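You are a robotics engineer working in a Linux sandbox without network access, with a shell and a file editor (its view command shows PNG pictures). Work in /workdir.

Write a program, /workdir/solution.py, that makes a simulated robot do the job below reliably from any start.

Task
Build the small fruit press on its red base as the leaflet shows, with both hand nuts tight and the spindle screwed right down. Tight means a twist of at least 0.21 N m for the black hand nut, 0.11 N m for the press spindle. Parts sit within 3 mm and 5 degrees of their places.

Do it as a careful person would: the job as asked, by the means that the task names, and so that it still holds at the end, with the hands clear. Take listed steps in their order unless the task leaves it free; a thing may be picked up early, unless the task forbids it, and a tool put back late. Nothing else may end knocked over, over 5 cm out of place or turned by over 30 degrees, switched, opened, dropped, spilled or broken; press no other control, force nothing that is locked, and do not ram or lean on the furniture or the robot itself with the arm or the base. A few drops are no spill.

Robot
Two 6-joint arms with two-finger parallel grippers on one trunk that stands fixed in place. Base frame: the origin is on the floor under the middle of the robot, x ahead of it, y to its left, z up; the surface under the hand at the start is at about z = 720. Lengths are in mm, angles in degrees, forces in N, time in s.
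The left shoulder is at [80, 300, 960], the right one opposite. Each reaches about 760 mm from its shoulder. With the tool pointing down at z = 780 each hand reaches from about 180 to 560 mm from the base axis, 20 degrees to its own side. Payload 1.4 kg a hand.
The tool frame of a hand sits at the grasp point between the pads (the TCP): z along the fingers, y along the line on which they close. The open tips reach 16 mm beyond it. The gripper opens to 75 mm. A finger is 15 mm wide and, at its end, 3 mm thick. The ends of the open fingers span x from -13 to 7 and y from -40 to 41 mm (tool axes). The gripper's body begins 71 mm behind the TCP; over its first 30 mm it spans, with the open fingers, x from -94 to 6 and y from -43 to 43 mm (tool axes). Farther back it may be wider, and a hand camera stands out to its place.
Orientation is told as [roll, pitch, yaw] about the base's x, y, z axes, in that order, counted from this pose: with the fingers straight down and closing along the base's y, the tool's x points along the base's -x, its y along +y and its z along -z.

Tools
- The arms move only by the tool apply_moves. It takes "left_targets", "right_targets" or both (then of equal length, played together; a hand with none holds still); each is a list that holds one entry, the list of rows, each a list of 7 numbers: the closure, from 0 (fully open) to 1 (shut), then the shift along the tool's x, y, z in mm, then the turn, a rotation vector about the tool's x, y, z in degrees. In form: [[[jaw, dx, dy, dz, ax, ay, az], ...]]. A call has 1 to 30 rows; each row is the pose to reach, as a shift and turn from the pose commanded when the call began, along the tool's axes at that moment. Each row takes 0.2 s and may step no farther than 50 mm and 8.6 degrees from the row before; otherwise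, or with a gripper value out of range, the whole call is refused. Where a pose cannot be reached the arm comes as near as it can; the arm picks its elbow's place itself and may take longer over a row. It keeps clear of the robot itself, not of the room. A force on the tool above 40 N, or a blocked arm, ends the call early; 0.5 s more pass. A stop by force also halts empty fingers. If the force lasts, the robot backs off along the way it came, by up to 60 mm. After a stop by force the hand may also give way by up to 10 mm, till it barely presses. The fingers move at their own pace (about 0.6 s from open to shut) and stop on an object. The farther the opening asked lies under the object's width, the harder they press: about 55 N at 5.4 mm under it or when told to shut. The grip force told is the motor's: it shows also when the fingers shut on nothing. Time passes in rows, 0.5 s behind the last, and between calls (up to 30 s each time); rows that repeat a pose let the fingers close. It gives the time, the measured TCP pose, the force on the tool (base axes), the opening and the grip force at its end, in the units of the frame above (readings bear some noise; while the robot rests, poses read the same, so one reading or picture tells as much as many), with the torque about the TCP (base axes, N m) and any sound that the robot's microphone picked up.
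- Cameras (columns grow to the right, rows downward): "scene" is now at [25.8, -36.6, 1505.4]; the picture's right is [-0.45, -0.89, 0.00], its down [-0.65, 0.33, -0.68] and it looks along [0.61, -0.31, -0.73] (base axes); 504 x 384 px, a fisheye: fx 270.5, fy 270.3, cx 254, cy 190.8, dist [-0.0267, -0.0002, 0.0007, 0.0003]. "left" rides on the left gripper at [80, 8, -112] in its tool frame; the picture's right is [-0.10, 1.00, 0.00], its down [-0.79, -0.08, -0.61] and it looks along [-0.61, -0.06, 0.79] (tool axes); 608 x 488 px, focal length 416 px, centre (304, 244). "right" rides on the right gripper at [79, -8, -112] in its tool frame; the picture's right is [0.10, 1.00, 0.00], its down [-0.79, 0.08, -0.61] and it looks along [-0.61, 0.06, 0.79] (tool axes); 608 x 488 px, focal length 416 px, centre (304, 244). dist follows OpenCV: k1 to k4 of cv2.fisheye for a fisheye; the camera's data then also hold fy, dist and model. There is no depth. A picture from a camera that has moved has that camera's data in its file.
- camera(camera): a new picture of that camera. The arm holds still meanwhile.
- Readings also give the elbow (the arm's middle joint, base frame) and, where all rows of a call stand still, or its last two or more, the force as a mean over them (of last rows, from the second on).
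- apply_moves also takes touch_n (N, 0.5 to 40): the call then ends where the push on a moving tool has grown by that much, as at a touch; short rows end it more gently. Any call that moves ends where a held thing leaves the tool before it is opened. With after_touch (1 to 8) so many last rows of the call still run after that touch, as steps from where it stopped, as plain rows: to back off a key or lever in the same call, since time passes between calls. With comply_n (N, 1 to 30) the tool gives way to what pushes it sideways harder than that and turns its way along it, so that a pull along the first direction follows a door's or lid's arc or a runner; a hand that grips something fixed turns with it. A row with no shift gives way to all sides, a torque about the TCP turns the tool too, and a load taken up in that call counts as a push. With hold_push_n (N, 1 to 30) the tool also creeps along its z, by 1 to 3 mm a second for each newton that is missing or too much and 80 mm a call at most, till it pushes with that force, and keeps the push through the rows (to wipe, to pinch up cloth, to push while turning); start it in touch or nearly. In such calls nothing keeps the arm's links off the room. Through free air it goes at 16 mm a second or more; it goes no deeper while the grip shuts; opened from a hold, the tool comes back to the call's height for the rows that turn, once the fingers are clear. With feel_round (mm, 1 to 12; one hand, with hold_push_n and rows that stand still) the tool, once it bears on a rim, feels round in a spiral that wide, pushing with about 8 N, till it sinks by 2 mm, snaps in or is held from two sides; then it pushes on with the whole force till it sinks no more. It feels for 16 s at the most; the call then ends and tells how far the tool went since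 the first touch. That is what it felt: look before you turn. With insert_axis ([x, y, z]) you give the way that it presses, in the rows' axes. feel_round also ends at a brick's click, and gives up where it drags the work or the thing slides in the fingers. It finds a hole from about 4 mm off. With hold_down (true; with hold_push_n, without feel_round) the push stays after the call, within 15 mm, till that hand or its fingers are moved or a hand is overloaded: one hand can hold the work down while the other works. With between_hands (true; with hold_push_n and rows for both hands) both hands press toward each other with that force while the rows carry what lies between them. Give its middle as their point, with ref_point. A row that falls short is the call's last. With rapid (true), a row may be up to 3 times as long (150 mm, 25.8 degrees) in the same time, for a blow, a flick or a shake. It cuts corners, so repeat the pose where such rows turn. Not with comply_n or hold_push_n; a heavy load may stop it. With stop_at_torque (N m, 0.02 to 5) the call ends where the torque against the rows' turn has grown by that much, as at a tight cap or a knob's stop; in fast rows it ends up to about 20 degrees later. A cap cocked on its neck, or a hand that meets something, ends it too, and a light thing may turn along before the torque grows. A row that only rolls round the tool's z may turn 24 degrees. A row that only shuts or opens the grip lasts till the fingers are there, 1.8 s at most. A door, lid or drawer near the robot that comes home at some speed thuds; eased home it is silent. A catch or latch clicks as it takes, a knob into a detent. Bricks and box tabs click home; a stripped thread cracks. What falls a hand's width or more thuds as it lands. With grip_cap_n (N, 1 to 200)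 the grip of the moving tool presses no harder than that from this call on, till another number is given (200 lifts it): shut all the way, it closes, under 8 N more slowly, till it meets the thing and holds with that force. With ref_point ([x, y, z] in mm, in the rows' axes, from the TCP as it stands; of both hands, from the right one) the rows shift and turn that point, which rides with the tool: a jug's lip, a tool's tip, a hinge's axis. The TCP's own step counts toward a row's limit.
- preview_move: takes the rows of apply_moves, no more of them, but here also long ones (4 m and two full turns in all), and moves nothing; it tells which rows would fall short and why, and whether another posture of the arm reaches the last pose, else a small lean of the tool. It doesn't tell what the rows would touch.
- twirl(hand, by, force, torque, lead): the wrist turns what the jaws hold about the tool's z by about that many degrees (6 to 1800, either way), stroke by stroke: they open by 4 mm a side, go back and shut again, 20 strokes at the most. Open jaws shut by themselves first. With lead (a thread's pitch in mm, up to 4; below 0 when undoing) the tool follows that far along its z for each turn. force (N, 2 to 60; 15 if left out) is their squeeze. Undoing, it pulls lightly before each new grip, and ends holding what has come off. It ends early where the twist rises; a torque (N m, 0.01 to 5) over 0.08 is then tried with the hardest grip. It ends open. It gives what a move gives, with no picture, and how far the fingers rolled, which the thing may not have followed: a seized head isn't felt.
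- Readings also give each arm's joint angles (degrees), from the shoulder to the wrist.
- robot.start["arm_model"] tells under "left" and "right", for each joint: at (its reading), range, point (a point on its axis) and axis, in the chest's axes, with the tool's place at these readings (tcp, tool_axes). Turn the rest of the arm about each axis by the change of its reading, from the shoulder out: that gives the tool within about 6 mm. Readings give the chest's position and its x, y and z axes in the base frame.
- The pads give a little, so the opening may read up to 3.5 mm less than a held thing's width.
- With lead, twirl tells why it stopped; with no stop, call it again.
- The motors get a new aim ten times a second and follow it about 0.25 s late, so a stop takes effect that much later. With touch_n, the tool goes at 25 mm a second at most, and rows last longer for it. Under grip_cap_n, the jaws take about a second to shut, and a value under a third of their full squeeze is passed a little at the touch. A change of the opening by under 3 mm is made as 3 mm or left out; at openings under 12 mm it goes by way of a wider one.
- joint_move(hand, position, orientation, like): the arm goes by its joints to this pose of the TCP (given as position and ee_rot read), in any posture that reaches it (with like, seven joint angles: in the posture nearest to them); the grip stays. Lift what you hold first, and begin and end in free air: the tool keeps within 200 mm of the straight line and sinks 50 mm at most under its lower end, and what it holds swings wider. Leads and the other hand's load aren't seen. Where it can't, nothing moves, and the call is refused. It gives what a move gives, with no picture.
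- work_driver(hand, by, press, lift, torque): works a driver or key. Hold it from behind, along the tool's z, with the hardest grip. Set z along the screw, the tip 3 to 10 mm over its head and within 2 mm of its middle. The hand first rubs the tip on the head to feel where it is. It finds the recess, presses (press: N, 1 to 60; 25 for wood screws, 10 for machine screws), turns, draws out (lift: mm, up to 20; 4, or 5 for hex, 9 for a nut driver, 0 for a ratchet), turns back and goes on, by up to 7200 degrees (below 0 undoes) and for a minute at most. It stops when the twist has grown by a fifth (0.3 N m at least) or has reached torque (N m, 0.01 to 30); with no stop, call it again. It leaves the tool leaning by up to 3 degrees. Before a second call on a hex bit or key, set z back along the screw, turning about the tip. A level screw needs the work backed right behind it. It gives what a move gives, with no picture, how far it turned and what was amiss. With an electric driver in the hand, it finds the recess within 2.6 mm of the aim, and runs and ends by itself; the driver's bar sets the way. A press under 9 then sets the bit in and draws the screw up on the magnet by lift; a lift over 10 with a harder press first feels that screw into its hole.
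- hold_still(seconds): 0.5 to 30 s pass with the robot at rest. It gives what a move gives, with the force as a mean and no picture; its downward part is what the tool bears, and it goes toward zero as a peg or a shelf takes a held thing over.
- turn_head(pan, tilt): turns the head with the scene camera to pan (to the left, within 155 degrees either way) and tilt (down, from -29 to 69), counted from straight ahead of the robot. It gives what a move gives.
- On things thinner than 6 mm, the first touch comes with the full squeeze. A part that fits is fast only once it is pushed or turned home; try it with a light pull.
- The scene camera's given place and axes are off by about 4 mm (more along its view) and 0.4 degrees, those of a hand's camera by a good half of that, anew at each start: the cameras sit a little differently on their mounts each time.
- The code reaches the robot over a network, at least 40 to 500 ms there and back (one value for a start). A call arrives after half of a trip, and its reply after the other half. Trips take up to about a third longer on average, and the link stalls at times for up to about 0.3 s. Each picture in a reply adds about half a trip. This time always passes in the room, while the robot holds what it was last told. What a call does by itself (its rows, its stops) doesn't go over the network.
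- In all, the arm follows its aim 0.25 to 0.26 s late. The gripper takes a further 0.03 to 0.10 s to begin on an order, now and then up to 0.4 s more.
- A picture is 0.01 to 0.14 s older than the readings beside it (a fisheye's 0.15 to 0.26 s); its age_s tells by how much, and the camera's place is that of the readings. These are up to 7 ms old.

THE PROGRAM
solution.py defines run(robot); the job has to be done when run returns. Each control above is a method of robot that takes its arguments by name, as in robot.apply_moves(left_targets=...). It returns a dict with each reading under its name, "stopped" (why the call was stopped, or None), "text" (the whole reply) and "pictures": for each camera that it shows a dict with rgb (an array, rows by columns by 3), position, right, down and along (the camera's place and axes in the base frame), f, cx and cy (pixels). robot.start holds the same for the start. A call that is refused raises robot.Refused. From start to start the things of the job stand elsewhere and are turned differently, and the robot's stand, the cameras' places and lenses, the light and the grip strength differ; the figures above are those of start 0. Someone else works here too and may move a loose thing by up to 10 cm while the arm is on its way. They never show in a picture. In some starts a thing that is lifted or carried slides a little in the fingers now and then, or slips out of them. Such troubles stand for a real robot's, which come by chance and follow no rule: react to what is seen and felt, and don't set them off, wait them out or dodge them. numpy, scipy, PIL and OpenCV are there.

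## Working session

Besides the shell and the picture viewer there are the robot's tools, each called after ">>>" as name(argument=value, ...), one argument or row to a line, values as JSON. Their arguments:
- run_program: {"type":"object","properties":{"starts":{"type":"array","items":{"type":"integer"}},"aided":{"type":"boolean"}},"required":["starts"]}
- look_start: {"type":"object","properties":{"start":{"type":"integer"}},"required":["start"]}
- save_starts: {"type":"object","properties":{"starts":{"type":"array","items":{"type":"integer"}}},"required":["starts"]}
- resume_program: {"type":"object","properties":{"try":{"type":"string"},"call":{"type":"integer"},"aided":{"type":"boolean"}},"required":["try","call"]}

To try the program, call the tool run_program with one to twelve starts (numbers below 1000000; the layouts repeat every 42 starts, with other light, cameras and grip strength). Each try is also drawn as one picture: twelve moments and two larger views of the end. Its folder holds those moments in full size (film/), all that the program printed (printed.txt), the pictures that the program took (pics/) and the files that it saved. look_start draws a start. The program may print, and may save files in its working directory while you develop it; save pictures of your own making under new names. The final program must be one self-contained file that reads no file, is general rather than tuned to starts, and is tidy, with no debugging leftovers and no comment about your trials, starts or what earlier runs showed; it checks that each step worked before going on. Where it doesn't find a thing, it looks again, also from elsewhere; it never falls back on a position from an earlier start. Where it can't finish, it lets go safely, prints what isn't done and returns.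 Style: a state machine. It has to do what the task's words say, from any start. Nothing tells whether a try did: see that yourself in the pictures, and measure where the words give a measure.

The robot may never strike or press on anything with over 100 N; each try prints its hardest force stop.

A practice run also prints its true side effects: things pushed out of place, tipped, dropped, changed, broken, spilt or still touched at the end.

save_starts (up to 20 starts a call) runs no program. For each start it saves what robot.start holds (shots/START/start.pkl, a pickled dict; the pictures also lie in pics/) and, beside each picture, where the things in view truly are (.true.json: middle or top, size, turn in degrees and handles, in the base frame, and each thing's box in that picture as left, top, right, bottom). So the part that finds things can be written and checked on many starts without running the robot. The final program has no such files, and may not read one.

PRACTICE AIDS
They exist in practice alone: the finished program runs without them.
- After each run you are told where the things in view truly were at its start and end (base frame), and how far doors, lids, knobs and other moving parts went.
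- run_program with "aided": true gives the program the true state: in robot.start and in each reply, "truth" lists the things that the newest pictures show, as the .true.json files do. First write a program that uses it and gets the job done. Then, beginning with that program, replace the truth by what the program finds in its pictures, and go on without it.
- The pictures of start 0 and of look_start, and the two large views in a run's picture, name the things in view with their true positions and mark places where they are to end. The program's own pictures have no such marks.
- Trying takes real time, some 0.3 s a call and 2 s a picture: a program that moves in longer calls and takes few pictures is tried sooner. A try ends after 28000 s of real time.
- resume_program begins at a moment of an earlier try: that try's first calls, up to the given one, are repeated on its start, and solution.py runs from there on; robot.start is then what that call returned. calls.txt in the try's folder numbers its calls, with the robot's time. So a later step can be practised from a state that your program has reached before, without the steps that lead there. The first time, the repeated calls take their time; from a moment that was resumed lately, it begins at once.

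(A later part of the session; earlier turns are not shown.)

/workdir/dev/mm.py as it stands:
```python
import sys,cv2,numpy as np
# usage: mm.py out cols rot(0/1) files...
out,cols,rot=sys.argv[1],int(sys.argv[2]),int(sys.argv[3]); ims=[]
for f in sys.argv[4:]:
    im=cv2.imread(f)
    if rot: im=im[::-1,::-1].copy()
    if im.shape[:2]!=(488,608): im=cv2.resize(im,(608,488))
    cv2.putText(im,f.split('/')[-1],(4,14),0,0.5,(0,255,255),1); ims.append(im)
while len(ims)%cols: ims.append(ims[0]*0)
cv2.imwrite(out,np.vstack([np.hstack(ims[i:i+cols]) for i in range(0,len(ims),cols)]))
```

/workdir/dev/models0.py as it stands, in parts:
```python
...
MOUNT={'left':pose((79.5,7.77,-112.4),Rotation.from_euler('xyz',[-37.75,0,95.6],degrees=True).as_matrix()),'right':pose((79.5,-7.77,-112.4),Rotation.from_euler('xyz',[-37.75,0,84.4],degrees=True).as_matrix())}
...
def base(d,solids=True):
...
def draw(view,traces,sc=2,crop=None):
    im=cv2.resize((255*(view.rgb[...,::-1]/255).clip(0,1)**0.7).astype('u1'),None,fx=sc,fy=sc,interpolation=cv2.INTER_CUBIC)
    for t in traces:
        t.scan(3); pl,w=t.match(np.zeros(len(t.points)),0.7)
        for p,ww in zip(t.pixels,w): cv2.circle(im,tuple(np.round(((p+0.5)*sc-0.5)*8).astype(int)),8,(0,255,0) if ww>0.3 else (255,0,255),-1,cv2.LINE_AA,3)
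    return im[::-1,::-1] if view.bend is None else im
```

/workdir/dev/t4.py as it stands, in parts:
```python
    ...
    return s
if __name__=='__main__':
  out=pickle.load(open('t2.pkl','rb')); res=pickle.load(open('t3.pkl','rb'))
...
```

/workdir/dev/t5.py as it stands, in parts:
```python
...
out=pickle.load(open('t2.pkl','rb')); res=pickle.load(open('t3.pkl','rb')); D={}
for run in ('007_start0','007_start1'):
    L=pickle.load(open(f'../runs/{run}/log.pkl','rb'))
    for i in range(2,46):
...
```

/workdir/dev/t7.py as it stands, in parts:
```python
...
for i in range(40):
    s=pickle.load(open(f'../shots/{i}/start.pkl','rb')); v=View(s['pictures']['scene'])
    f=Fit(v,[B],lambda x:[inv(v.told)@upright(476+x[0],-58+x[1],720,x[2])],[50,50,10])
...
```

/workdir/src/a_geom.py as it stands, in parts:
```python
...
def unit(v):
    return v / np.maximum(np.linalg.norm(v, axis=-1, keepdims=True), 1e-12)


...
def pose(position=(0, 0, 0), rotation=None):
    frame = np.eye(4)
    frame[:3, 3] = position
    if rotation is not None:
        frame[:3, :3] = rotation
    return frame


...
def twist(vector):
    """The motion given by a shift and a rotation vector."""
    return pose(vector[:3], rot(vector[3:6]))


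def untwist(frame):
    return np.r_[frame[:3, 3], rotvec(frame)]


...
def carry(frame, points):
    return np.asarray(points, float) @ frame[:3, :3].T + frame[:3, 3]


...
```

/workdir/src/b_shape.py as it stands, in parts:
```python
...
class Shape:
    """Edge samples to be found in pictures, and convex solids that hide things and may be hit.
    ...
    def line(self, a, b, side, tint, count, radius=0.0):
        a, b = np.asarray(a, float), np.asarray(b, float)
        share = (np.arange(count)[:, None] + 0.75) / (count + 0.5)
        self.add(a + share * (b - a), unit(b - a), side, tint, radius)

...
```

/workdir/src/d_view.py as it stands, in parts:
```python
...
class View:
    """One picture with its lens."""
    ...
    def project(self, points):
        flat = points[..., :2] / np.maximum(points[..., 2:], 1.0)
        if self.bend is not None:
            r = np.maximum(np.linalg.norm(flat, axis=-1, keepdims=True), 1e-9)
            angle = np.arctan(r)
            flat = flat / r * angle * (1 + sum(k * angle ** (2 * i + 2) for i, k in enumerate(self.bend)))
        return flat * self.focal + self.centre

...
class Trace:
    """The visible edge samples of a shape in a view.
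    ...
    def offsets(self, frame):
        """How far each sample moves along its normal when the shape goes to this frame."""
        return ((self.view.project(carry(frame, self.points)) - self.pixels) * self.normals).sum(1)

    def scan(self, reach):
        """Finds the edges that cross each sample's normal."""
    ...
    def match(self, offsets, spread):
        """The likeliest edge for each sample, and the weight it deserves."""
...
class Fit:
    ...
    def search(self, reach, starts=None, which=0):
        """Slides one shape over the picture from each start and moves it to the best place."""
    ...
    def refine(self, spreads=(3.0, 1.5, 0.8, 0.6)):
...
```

```bash
cd /workdir; python3 - <<'E'
import pickle,numpy as np
np.set_printoptions(precision=2,suppress=True,linewidth=170,floatmode='fixed',sign=' ')
o=pickle.load(open('runs/008_start0/log.pkl','rb')); q0=o[23][1]; print(q0)
for t,q,m,f,mo,tt in o: print(f'{(q-q0)[0]:5.2f}',m-q,np.array(f).round(0),np.array(mo))
E
python3 dev/mm.py dev/m.png 3 1 $(ls runs/008_start0/pics/*right.png | sed -n 2,4p)
```

```text
[26.93 23.29 81.81 49.94 88.69 -2.80]
 0.15 [-0.16 -0.30  0.07 -0.47 -0.18 -0.04] [-0.00 -1.00  1.00] [-0.01  0.01  0.03]
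 0.30 [-0.32 -0.20 -0.20 -0.20 -0.55 -0.36] [ 0.00 -1.00  0.00] [ 0.00 -0.01  0.01]
 0.45 [-0.22 -0.10  0.03 -0.06 -0.23 -0.27] [-4.00 -2.00 -2.00] [ 0.06 -0.05 -0.04]
 0.60 [-0.36 -0.14  0.09 -0.18 -0.31 -0.10] [-6.00 -3.00 -3.00] [-0.04 -0.08 -0.03]
 0.75 [-0.17 -0.03 -0.22  0.21 -0.27 -0.37] [-3.00 -2.00 -2.00] [ 0.04 -0.05  0.04]
 0.90 [-0.13 -0.13 -0.23  0.02 -0.15 -0.13] [ 2.00  0.00 -0.00] [ 0.00  0.05  0.00]
 1.05 [-0.21 -0.21 -0.05  0.22 -0.43 -0.19] [-3.00 -2.00 -1.00] [ 0.00  0.00  0.01]
 1.20 [-0.21 -0.40 -0.00 -0.14 -0.23  0.03] [ 2.00 -0.00 -0.00] [ 0.08 -0.03  0.00]
 1.05 [-0.25 -0.16  0.12  0.11 -0.07  0.25] [-5.00 -3.00 -2.00] [ 0.04 -0.01  0.00]
 0.90 [ 0.02 -0.11  0.29 -0.12  0.29  0.19] [ 0.00  1.00  0.00] [ 0.00 -0.03 -0.02]
 0.75 [ 0.13  0.16 -0.24  0.44  0.30  0.27] [-6.00 -3.00 -3.00] [ 0.03 -0.05 -0.01]
 0.60 [ 0.06  0.33 -0.22  0.25  0.17  0.28] [-5.00 -2.00 -1.00] [-0.05 -0.05  0.02]
 0.45 [ 0.15  0.27  0.08 -0.19  0.33  0.07] [ 1.00  0.00 -2.00] [ 0.01 -0.06  0.00]
 0.30 [ 0.15  0.31  0.31 -0.05  0.24  0.42] [-0.00  0.00 -2.00] [-0.02  0.01 -0.06]
 0.15 [ 0.15  0.49  0.12  0.17  0.31  0.22] [ 1.00  1.00  0.00] [-0.01  0.03  0.00]
 0.00 [ 0.12  0.20  0.17 -0.09  0.37  0.10] [ 5.00  3.00  2.00] [-0.05  0.06  0.02]
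-0.15 [ 0.03  0.43  0.09  0.39  0.15  0.37] [-2.00  0.00 -1.00] [-0.06 -0.05 -0.02]
-0.30 [ 0.10  0.45  0.19  0.37  0.36  0.33] [ 0.00 -0.00 -0.00] [ 0.00  0.00 -0.02]
-0.45 [ 0.15  0.41  0.01  0.33  0.05  0.11] [ 4.00  2.00  0.00] [ 0.06 -0.02  0.01]
-0.60 [ 0.06  0.51 -0.15  0.60  0.17  0.30] [ 1.00 -1.00 -0.00] [ 0.01 -0.01  0.00]
-0.45 [ 0.16  0.20  0.05  0.10  0.09  0.05] [-6.00 -3.00 -2.00] [ 0.06 -0.03 -0.01]
-0.30 [ 0.04  0.13 -0.11  0.02 -0.08 -0.23] [-2.00 -2.00 -1.00] [ 0.03 -0.04  0.04]
-0.15 [-0.09 -0.10  0.34 -0.52 -0.08 -0.16] [ 1.00 -0.00  0.00] [ 0.01 -0.02  0.03]
 0.00 [-0.19 -0.18  0.01 -0.01 -0.25 -0.08] [-4.00 -3.00 -1.00] [ 0.12 -0.02  0.03]
 0.00 [-0.12 -0.08 -0.12  0.20 -0.11 -0.02] [-1.00 -1.00 -1.00] [ 0.03  0.00  0.02]
 0.00 [-0.12 -0.08 -0.12  0.20 -0.11 -0.02] [-0.00 -1.00 -1.00] [ 0.02  0.01  0.01]
 3.00 [-0.16 -0.26 -0.50  0.12 -0.43 -0.34] [ 2.00  0.00  1.00] [-0.01  0.02  0.05]
 3.00 [-0.17 -0.17 -0.59  0.23 -0.44 -0.35] [ 0.00  0.00  1.00] [ 0.03 -0.01  0.03]
 3.00 [-0.16 -0.19 -0.56  0.22 -0.44 -0.35] [-0.00  0.00  1.00] [ 0.05  0.02  0.05]
-3.00 [ 0.04  0.57 -0.36  0.49  0.18 -0.01] [ 6.00  4.00  2.00] [-0.12  0.02 -0.06]
-3.00 [ 0.08  0.52 -0.24  0.21  0.22 -0.05] [ 0.00 -0.00 -0.00] [ 0.02  0.00  0.02]
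-3.00 [ 0.06  0.51 -0.23  0.21  0.21 -0.06] [-0.00 -0.00  1.00] [ 0.01  0.01 -0.07]
 0.00 [-0.20 -0.29 -0.03 -0.35 -0.46 -0.25] [ 6.00  0.00  2.00] [-0.03  0.07  0.03]
 0.00 [-0.19 -0.20 -0.07 -0.20 -0.45 -0.25] [ 0.00  0.00  1.00] [ 0.01  0.00  0.04]
 0.00 [-0.19 -0.22 -0.04 -0.21 -0.44 -0.25] [ 1.00 -0.00  1.00] [ 0.03  0.00  0.03]
 3.00 [-0.20 -0.17 -0.33  0.07 -0.39 -0.19] [-2.00 -2.00 -1.00] [ 0.06 -0.06  0.02]
 0.00 [ 0.19  0.36 -0.04  0.36  0.37  0.07] [ 4.00  3.00  1.00] [-0.10  0.03  0.01]
 0.00 [ 0.13  0.43 -0.09  0.35  0.39  0.10] [ 1.00  1.00  1.00] [ 0.02 -0.02  0.02]
```

View /workdir/dev/m.png

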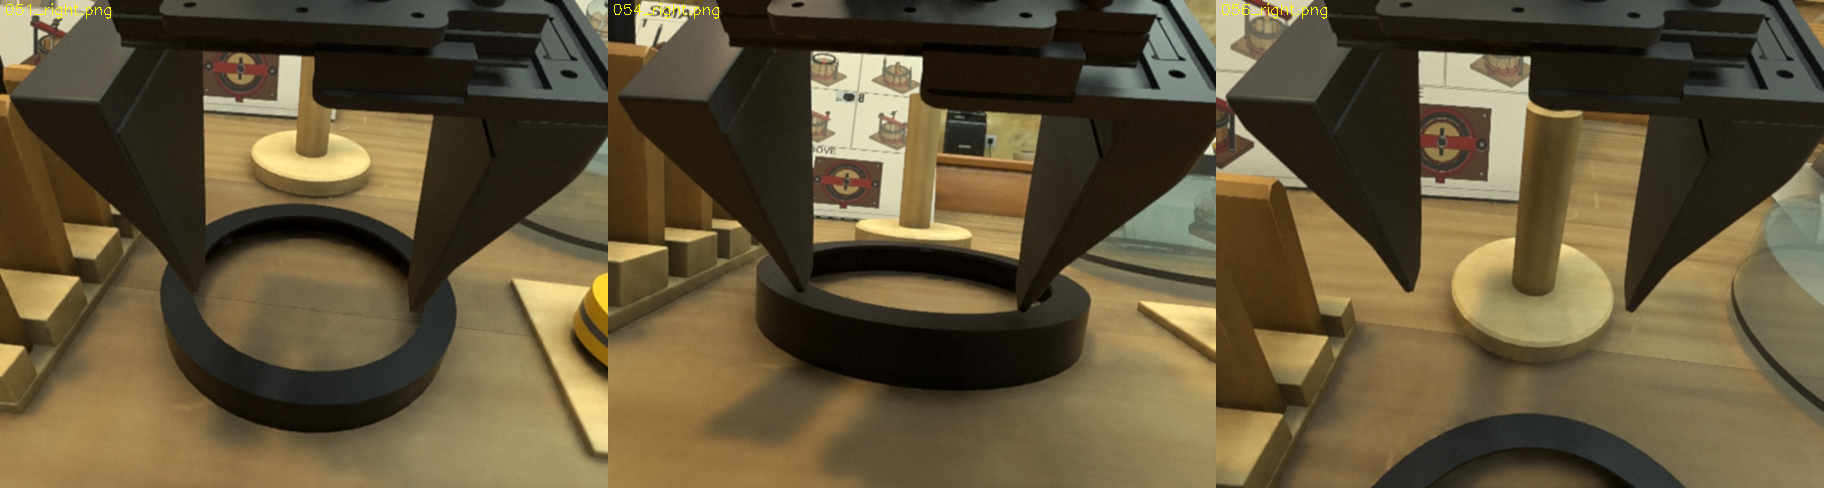

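```bash
cd /workdir/src; cat > e_chain.py <<'E'
# ---------------------------------------------------------------- arm kinematics and calibration

LEVER = np.array([1, 1, 1, 200, 200, 200.0])


class Chain:
    """An arm's kinematics as its motors tell them. Works on stacks of joint vectors."""

    def __init__(self, start, side):
        model = start["arm_model"][side]
        chest = pose(start["chest position"], Rotation.from_matrix(np.transpose(start["chest axes"])).as_matrix())
        real = np.linalg.norm(model["axis"], axis=1) > 0.5
        self.rest = np.array(model["at"])[real]
        self.low, self.high = np.array(model["range"])[real].T
        self.points = carry(chest, np.array(model["point"])[real])
        self.axes = unit(np.array(model["axis"])[real] @ chest[:3, :3].T)
        self.tool = chest @ pose(model["tcp"], Rotation.from_matrix(np.transpose(model["tool_axes"])).as_matrix())

    def links(self, joints):
        """The tool's frames, and the joints' axes and points."""
        angles = np.radians(np.atleast_2d(joints) - self.rest)[..., None, None]
        frame = np.tile(np.eye(4), (len(angles), 1, 1))
        axes, points = [], []
        for i, (axis, point) in enumerate(zip(self.axes, self.points)):
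            axes.append(frame[:, :3, :3] @ axis)
            points.append(frame[:, :3, :3] @ point + frame[:, :3, 3])
            spin = np.zeros((4, 4))
            spin[:3, :3] = np.cross(np.eye(3), axis)
            spin[:3, 3] = np.cross(point, axis)
            frame = frame @ (np.eye(4) + np.sin(angles[:, i]) * spin + (1 - np.cos(angles[:, i])) * (spin @ spin))
        return frame @ self.tool, np.stack(axes, 1), np.stack(points, 1)

    def forward(self, joints):
        frames = self.links(joints)[0]
        return frames if np.ndim(joints) > 1 else frames[0]

    def solve(self, frames, seed):
        """The joints nearest to the seed for each frame, and by how much they miss it."""
        goals = np.reshape(frames, (-1, 4, 4))
        joints = np.array(np.broadcast_to(seed, (len(goals), 6)), float)
        miss = np.full(len(goals), np.inf)
        for _ in range(30):
            busy = np.flatnonzero(miss > 0.01)
            if not len(busy):
                break
            tool, axes, points = self.links(joints[busy])
            turn = Rotation.from_matrix(goals[busy, :3, :3] @ tool[:, :3, :3].transpose(0, 2, 1)).as_rotvec()
            error = np.hstack([goals[busy, :3, 3] - tool[:, :3, 3], turn]) * LEVER
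            miss[busy] = np.linalg.norm(error, axis=1)
            rates = np.concatenate([np.cross(axes, tool[:, None, :3, 3] - points), axes], 2) * LEVER
            step = np.linalg.solve(rates @ rates.transpose(0, 2, 1) + 25 * np.eye(6), rates @ error[..., None])
            step = np.degrees(step[..., 0])
            step /= np.maximum(np.abs(step).max(1, keepdims=True) / 25, 1)
            joints[busy] = np.clip(joints[busy] + step, self.low, self.high)
        return (joints, miss) if np.ndim(frames) > 2 else (joints[0], miss[0])

    def slack(self, joints):
        """How many degrees the tightest joint has left; a stretched elbow counts as tight."""
        room = np.minimum(joints - self.low, self.high - joints)
        room[..., 2] -= 20
        return room.min(-1)

    def weight(self, joints):
        """The rough torque of the arm's own weight on each joint."""
        tool, axes, points = self.links(joints)
        hand = tool[:, :3, 3] + tool[:, :3, :3] @ (-40, 0, -100)
        masses = [(1.4, (points[:, 1] + points[:, 2]) / 2), (1.0, (points[:, 2] + points[:, 3]) / 2),
                  (0.45, points[:, 4]), (0.4, points[:, 5]), (0.75, hand)]
        torque = np.zeros((len(tool), 6))
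        for link, (mass, place) in enumerate(masses, 2):
            levers = np.cross(place[:, None] - points[:, :link], -Z)
            torque[:, :link] += 0.00981 * mass * (axes[:, :link] * levers).sum(2)
        return torque


class Calibration:
    """Where the hand and its camera truly are, learnt from pictures of the press's base.

    Parameters: joint offsets, joint scale errors, sag under weight, the arm's footing, the camera's mount.
    """

    SIGMA = np.r_[1.5, 1.0, 1.5, 3, 3, 3, [0.3] * 6, 0.01, 0.08, 0.3, 0.3, 0.3, 0.01, 8, 8, 3, 0.1, 0.1, 0.5,
                  2, 2, 2, 0.3, 0.3, 0.3]
    SCATTER = np.array([0.5, 0.5, 0.5, 0.1, 0.1, 0.1])

    def __init__(self, chain, mount, base):
        self.chain, self.told_mount, self.base = chain, mount, base
        self.x = np.zeros(len(self.SIGMA))
        self.prior = self.x.copy(), np.diag(self.SIGMA ** -2)
        self.covariance = np.diag(self.SIGMA ** 2)
        self.sightings = []

    def mount(self, x=None):
        return self.told_mount @ twist((self.x if x is None else x)[24:])

    def bends(self, joints, x):
        sag = self.chain.weight(joints) - (0, 8.5, 5.6, 0.5, 0, 0)
        return x[:6] + x[6:12] * np.radians(joints - self.chain.rest) + x[12:18] * sag

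    def footing(self, x):
        return pose(self.base[:3, 3]) @ twist(x[18:24]) @ pose(-self.base[:3, 3])

    def true(self, joints, x=None):
        """The tool's true frames for joints as they are read."""
        x = self.x if x is None else x
        frames = self.footing(x) @ self.chain.forward(joints + self.bends(np.atleast_2d(joints), x))
        return frames if np.ndim(joints) > 1 else frames[0]

    def joints(self, frames, seed):
        """The joints to be read when the tool truly is at these frames, and the misses."""
        goals = inv(self.footing(self.x)) @ np.reshape(frames, (-1, 4, 4))
        bent, miss = self.chain.solve(goals, seed)
        joints = bent - self.bends(bent - self.bends(bent, self.x), self.x)
        return (joints, miss) if np.ndim(frames) > 2 else (joints[0], miss[0])

    def doubt(self, joints):
        """The standard deviations of the camera's pose, as a twist in its own frame."""
        back = inv(self.true(joints) @ self.mount())
        slopes = np.array([untwist(back @ self.true(joints, x) @ self.mount(x))
                           for x in self.x + 0.01 * np.eye(len(self.x))]).T / 0.01
        return np.sqrt(np.diag(slopes @ self.covariance @ slopes.T) + self.SCATTER ** 2)

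    def learn_mount(self, offset, covariance):
        mean, information = self.prior
        mean[24:], information[24:, 24:] = offset, np.linalg.inv(covariance)
        self.x[24:] = offset

    def learn(self, joints, camera, covariance):
        """Adds a measured camera pose and fits the parameters anew."""
        self.sightings.append((joints, camera, np.linalg.cholesky(np.linalg.inv(covariance + np.diag(self.SCATTER ** 2))).T))
        joints, cameras, weights = (np.array(column) for column in zip(*self.sightings))
        backs = np.linalg.inv(cameras)

        def misses(x):
            off = backs @ self.true(joints, x) @ self.mount(x)
            off = np.hstack([off[:, :3, 3], Rotation.from_matrix(off[:, :3, :3]).as_rotvec(degrees=True)])
            return (weights @ off[..., None])[..., 0]

        mean, information = self.prior
        for turn in range(3):
            here = misses(self.x)
            trust = np.repeat(1 / np.sqrt(1 + (turn > 0) * (here ** 2).sum(1) / 16), 6)
            slopes = np.array([misses(x) - here for x in self.x + 0.01 * np.eye(len(self.x))]) / 0.01
            slopes = slopes.reshape(len(self.x), -1) * trust
            self.covariance = np.linalg.inv(slopes @ slopes.T + information)
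            self.x = self.x - self.covariance @ (slopes @ (trust * here.ravel()) + information @ (self.x - mean))


E
cd ../dev; cat > t8.py <<'E'
from dims import *
FP=dict(xf=7.,yt=3,zt=16,y1=5.5,z1=-14,y2=22.5,z2=-48,xb0=-2,xb1=-43,yb=0.5,yi=0,dy=0,zb=-33,xa=9,xc=9)
def grip(op):
  def build(d,solids=True):
    s=Shape(); g=type('o',(),d)
    for sg in (1,-1):
        f=lambda pts:np.array([(x,sg*(op/2+y),z) for x,y,z in pts])
        s.line(*f([(g.xf,g.yt,g.zt),(g.xf,g.y1,g.z1)]),-sg*Y,DARKER,10)
        s.line(*f([(g.xf,g.y1,g.z1),(g.xf,g.y2,g.z2)]),-sg*Y,DARKER,14)
        s.line(*f([(g.xf,0.3,g.zt),(g.xf,2.7,g.zt)]),-Z,DARKER,2)
        if op>40:
            s.line(*f([(g.xb0,g.yi,g.zt),(g.xb1,g.yb,g.zb)]),sg*Y,DARKER,14)
            s.line(*f([(g.xf,g.yi,g.zt),(g.xb0,g.yi,g.zt)]),-Z,DARKER,3)
    return s
  return build
if __name__=='__main__':
  items=[]; 
  for run in ('007_start0','007_start1'):
    L=pickle.load(open(f'../runs/{run}/log.pkl','rb'))
    for side,rng in (('left',range(2,24)),('right',range(24,46))):
        for i in rng: items.append((run+side,side,View(L[i]['pictures'][side]),75*(1-[0,0,0.3,0.6,0.85,0,1][(i-2)%22%7])))
  for i in range(2,40):
    s=pickle.load(open(f'../shots/{i}/start.pkl','rb'))
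    for side in MOUNT: items.append((str(i)+side,side,View(s['pictures'][side]),75))
  keys=sorted({i[0] for i in items}); M={k:np.zeros(6) for k in keys}; d=dict(FP)
  for key,side,v,op in items:
    if op==75:
        f=Fit(v,[grip(75)(d)],lambda x:[inv(MOUNT[side]@twist(x))],[2,2,2,.3,.3,.3]); f.search(20); f.refine((4,2,1)); M[key]=f.x
  free=['xf','yt','zt','y1','z1','y2','xb0','xb1','yb','yi']; n=len(free)
  for sp in (2,2,1.5,1,1,0.8,0.6):
    N=n+6*len(keys); H=np.diag(np.r_[[1/4.]*n,np.tile(np.array([2,2,2,.25,.25,.25])**-2.,len(keys))]); g=-H@np.r_[[d[k]-FP[k] for k in free],np.concatenate([M[k] for k in keys])]; rr=[];W=[]
    for key,side,v,op in items:
        S=grip(op)(d); F=inv(MOUNT[side]@twist(M[key])); t=Trace(v,S,F); t.scan(2.5*sp+1); pl,w=t.match(np.zeros(len(t.points)),sp); rr+=list(pl[w>.3]); W+=list(w>.3); w=w/(2*sp)**2
        J=np.array([((v.project(carry(F,grip(op)({**d,k:d[k]+.05}).points[t.index]))-t.pixels)*t.normals).sum(1)/.05 for k in free]+[t.offsets(inv(MOUNT[side]@twist(M[key]+.01*e)))/.01 for e in np.eye(6)]).T
        ix=np.r_[np.arange(n),n+6*keys.index(key)+np.arange(6)]; H[np.ix_(ix,ix)]+=J.T@(J*w[:,None]); g[ix]+=J.T@(w*pl)
    dx=np.linalg.solve(H,g)
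    for k,x in zip(free,dx): d[k]+=x
    for i,k in enumerate(keys): M[k]=M[k]+dx[n+6*i:][:6]
  print({k:round(float(d[k]),2) for k in free},np.std(rr),np.mean(W)); A=np.array(list(M.values())); print(A.mean(0).round(2),A.std(0).round(2))
  for k in keys[:4]: print(k,M[k].round(2))
  ims=[draw(items[i][2],[Trace(items[i][2],grip(items[i][3])(d),inv(MOUNT[items[i][1]]@twist(M[items[i][0]])))])[200:660] for i in (0,25)]
  cv2.imwrite('m.png',np.vstack(ims))
E
python3 t8.py
```

```text
{'xf': 6.3, 'yt': 2.14, 'zt': 16.35, 'y1': 7.45, 'z1': -12.67, 'y2': 22.26, 'xb0': -8.42, 'xb1': -47.02, 'yb': 1.75, 'yi': 0.47} 0.3371356856509951 0.84472049689441
[ 0.11 -0.09 -0.15  0.02  0.01 -0.02] [1.25 1.27 2.71 0.08 0.08 0.13]
007_start0left [ 1.69  1.61 -1.15 -0.08 -0.02 -0.18]
007_start0right [-0.1   1.41 -0.05  0.21 -0.05 -0.13]
007_start1left [ 0.37  2.64 -0.3   0.11  0.16  0.1 ]
007_start1right [1.53 1.59 1.44 0.15 0.1  0.01]
```

View /workdir/dev/m.png

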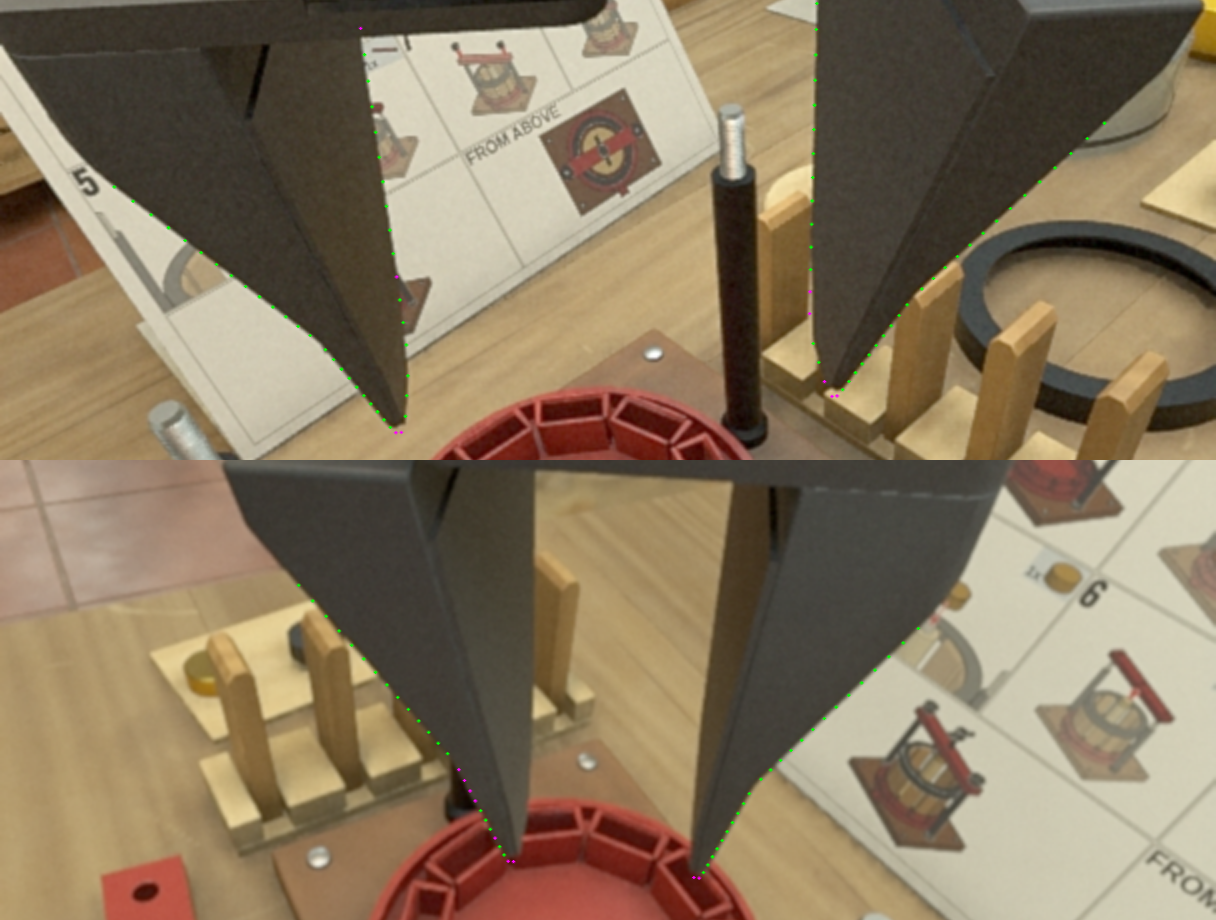

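```bash
cd /workdir && ls -la . src dev runs
```

```text
.:
total 40
drwxr-xr-x  8 agent agent 4096 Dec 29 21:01 .
drwxr-xr-x 22 root  root  4096 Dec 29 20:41 ..
drwxr-xr-x  2 agent agent 4096 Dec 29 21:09 dev
drwxr-xr-x  2 agent agent 4096 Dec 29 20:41 pics
drwxr-xr-x  9 agent agent 4096 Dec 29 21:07 runs
drwxr-xr-x 42 agent agent 4096 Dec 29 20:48 shots
-rw-r--r--  1 agent agent 3626 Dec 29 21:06 solution.py
drwxr-xr-x  2 agent agent 4096 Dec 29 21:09 src
drwxr-xr-x  3 agent agent 4096 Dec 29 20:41 start0

dev:
total 2096
drwxr-xr-x 2 agent agent    4096 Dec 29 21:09 .
drwxr-xr-x 8 agent agent    4096 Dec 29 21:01 ..
-rw-r--r-- 1 agent agent     528 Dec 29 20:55 ba0.npy
-rw-r--r-- 1 agent agent    2763 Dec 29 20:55 ba0.py
-rw-r--r-- 1 agent agent    1728 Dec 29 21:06 bases.npy
-rw-r--r-- 1 agent agent    1554 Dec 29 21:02 dims.py
-rw-r--r-- 1 agent agent     592 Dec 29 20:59 fing.py
-rw-r--r-- 1 agent agent     803 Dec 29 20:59 fing2.py
-rw-r--r-- 1 agent agent    1211 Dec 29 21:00 fing3.py
-rw-r--r-- 1 agent agent    1520 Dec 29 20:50 kin.py
-rw-r--r-- 1 agent agent    2913 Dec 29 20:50 lib0.py
-rw-r--r-- 1 agent agent    2708 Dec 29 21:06 lib1.py
-rw-r--r-- 1 agent agent 1240520 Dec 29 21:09 m.png
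-rw-r--r-- 1 agent agent  659784 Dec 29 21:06 m2.png
-rw-r--r-- 1 agent agent     485 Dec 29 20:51 mm.py
-rw-r--r-- 1 agent agent    2432 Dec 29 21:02 models0.py
-rw-r--r-- 1 agent agent     256 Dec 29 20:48 mont.py
-rw-r--r-- 1 agent agent     928 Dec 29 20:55 rect.py
-rw-r--r-- 1 agent agent     441 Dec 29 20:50 t1.py
-rw-r--r-- 1 agent agent    9165 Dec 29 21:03 t2.pkl
-rw-r--r-- 1 agent agent    1100 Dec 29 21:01 t2.py
-rw-r--r-- 1 agent agent   14881 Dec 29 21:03 t3.pkl
-rw-r--r-- 1 agent agent     694 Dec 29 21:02 t3.py
-rw-r--r-- 1 agent agent    2282 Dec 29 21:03 t4.py
-rw-r--r-- 1 agent agent  107992 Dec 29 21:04 t5.pkl
-rw-r--r-- 1 agent agent     785 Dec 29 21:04 t5.py
-rw-r--r-- 1 agent agent    1433 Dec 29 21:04 t6.py
-rw-r--r-- 1 agent agent     643 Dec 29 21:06 t7.py
-rw-r--r-- 1 agent agent    2770 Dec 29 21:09 t8.py
-rw-r--r-- 1 agent agent     544 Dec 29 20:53 zoom.py

runs:
total 36
drwxr-xr-x 9 agent agent 4096 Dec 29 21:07 .
drwxr-xr-x 8 agent agent 4096 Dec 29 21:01 ..
drwxr-xr-x 3 agent agent 4096 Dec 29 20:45 002_start1
drwxr-xr-x 4 agent agent 4096 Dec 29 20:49 004_start0
drwxr-xr-x 4 agent agent 4096 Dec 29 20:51 005_start0
drwxr-xr-x 4 agent agent 4096 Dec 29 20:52 006_start0
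drwxr-xr-x 4 agent agent 4096 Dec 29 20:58 007_start0
drwxr-xr-x 4 agent agent 4096 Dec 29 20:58 007_start1
drwxr-xr-x 4 agent agent 4096 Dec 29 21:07 008_start0

src:
total 40
drwxr-xr-x 2 agent agent  4096 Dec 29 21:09 .
drwxr-xr-x 8 agent agent  4096 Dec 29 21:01 ..
-rw-r--r-- 1 agent agent  1848 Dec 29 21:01 a_geom.py
-rw-r--r-- 1 agent agent  5135 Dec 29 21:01 b_shape.py
-rw-r--r-- 1 agent agent 10136 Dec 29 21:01 d_view.py
-rw-r--r-- 1 agent agent  7531 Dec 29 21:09 e_chain.py
```

```bash
cd /workdir && cat src/a_geom.py src/b_shape.py
```

```text
import itertools

import cv2
import numpy as np
from scipy.spatial import ConvexHull
from scipy.spatial.transform import Rotation

# ---------------------------------------------------------------- rigid motions (mm, degrees)

X, Y, Z = np.eye(3)
DOWNWARD = np.diag([-1.0, 1.0, -1.0])


def unit(v):
    return v / np.maximum(np.linalg.norm(v, axis=-1, keepdims=True), 1e-12)


def rot(vector):
    return cv2.Rodrigues(np.radians(np.asarray(vector, float)))[0]


def rotvec(matrix):
    return Rotation.from_matrix(matrix[:3, :3]).as_rotvec(degrees=True)


def pose(position=(0, 0, 0), rotation=None):
    frame = np.eye(4)
    frame[:3, 3] = position
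    if rotation is not None:
        frame[:3, :3] = rotation
    return frame


def upright(x, y, z, yaw=0.0):
    return pose((x, y, z), rot(Z * yaw))


def twist(vector):
    """The motion given by a shift and a rotation vector."""
    return pose(vector[:3], rot(vector[3:6]))


def untwist(frame):
    return np.r_[frame[:3, 3], rotvec(frame)]


def inv(frame):
    return pose(-frame[:3, :3].T @ frame[:3, 3], frame[:3, :3].T)


def carry(frame, points):
    return np.asarray(points, float) @ frame[:3, :3].T + frame[:3, 3]


def shifted(frame, vector):
    return pose(frame[:3, 3] + vector, frame[:3, :3])


def turned(frame, vector, point):
    """The frame after a turn about a point of the frame it is given in."""
    return pose(point, rot(vector)) @ pose(-np.asarray(point, float)) @ frame


def yaw_of(frame):
    return np.degrees(np.arctan2(frame[1, 0], frame[0, 0]))


def lean_of(frame):
    return np.degrees(np.arccos(np.clip(frame[2, 2], -1, 1)))


def wrap(angle, period=360.0):
    return (angle + period / 2) % period - period / 2


def compass(angles):
    angles = np.radians(angles)
    return np.stack([np.cos(angles), np.sin(angles), np.zeros_like(angles)], -1)


# ---------------------------------------------------------------- shapes

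ANY = np.zeros(3)
LIGHTER = unit(np.ones(3))
DARKER = -LIGHTER
REDDER = unit(np.array([0.5, -1.0, -0.3]))


class Shape:
    """Edge samples to be found in pictures, and convex solids that hide things and may be hit.

    Each sample has a tangent, a direction towards its own face, and the tint by which that face
    differs from what lies across the edge. A sample with a radius lies on a rod's outline.
    """

    def __init__(self):
        self.points, self.tangents, self.sides, self.tints = (np.zeros((0, 3)) for _ in range(4))
        self.radii = np.zeros(0)
        self.solids = []

    def add(self, points, tangents, sides, tint, radius=0.0):
        for name, value in zip(("points", "tangents", "sides", "tints"), (points, tangents, sides, tint)):
            setattr(self, name, np.vstack([getattr(self, name), np.broadcast_to(value, points.shape)]))
        self.radii = np.r_[self.radii, np.full(len(points), radius)]

    def line(self, a, b, side, tint, count, radius=0.0):
        a, b = np.asarray(a, float), np.asarray(b, float)
        share = (np.arange(count)[:, None] + 0.75) / (count + 0.5)
        self.add(a + share * (b - a), unit(b - a), side, tint, radius)

    def rectangle(self, frame, half_x, half_y, tint, counts, inside=True):
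        """The four edges of a rectangle; counts are the samples along x and along y."""
        for sign in (1, -1):
            way = -sign if inside else sign
            ends = carry(frame, [(-half_x, sign * half_y, 0), (half_x, sign * half_y, 0)])
            self.line(*ends, way * frame[:3, 1], tint, counts[0])
            ends = carry(frame, [(sign * half_x, -half_y, 0), (sign * half_x, half_y, 0)])
            self.line(*ends, way * frame[:3, 0], tint, counts[1])

    def circle(self, centre, radius, tint, count, inside=True):
        out = compass((np.arange(count) + 0.5) * 360 / count)
        self.add(np.asarray(centre, float) + radius * out, np.cross(Z, out), -out if inside else out, tint)

    def outline(self, a, b, radius, tint, count):
        for sign in (1, -1):
            self.line(a, b, ANY, tint, count, sign * radius)

    def hull(self, corners):
        corners = np.asarray(corners, float)
        planes = np.unique(np.round(ConvexHull(corners).equations, 4), axis=0)
        middle = corners.mean(0)
        self.solids.append((planes, middle, np.linalg.norm(corners - middle, axis=1).max()))

    def box(self, frame, half_x, half_y, low, high):
        self.hull(carry(frame, list(itertools.product((-half_x, half_x), (-half_y, half_y), (low, high)))))

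    def drum(self, x, y, radius, low, high):
        ring = radius * compass(np.arange(0, 360, 22.5)) + (x, y, 0)
        self.hull(np.vstack([ring + low * Z, ring + high * Z]))

    def tube(self, inner, outer, low, high):
        for angle in range(0, 360, 15):
            ends = compass(np.array([angle, angle + 15.0]))
            self.hull([r * e + z * Z for r in (inner * 1.009, outer) for e in ends for z in (low, high)])

    def hides(self, points, eye, margin=-0.25):
        """Which points this shape hides from the eye (both in the shape's frame)."""
        hidden = np.zeros(len(points), bool)
        rays = eye - points
        ways = unit(rays)
        for planes, middle, radius in self.solids:
            near = np.linalg.norm(np.cross(ways, middle - eye), axis=1) < radius + max(margin, 0)
            near = np.flatnonzero(near & ~hidden)
            if len(near):
                height = points[near] @ planes[:, :3].T + planes[:, 3] - margin
                rate = rays[near] @ planes[:, :3].T
                cut = -height / np.where(np.abs(rate) < 1e-9, 1e-9, rate)
                enter = np.where(rate <= -1e-9, cut, 0).max(1)
                leave = np.where(rate > -1e-9, cut, 1).min(1)
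                hidden[near[np.maximum(enter, 0) < np.minimum(leave, 1)]] = True
        return hidden

    def distance(self, points, beyond=40.0):
        """A lower bound of each point's distance from the shape, negative inside it."""
        least = np.full(len(points), beyond)
        for planes, middle, radius in self.solids:
            near = np.flatnonzero(((points - middle) ** 2).sum(1) < (radius + beyond) ** 2)
            if len(near):
                least[near] = np.minimum(least[near], (points[near] @ planes[:, :3].T + planes[:, 3]).max(1))
        return least

    def seen_from(self, eye):
        """The samples and their sides, with the rods' outlines as they lie for this eye."""
        points, sides = self.points.copy(), self.sides.copy()
        rods = self.radii != 0
        axis, radius = self.tangents[rods], self.radii[rods, None]
        toward = eye - points[rods]
        toward -= axis * (toward * axis).sum(1, keepdims=True)
        share = np.minimum(np.abs(radius) / np.linalg.norm(toward, axis=1, keepdims=True), 0.99)
        out = np.sign(radius) * np.cross(axis, unit(toward)) * np.sqrt(1 - share ** 2) + unit(toward) * share
        points[rods] += np.abs(radius) * out
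        sides[rods] = -out
        return points, sides
```

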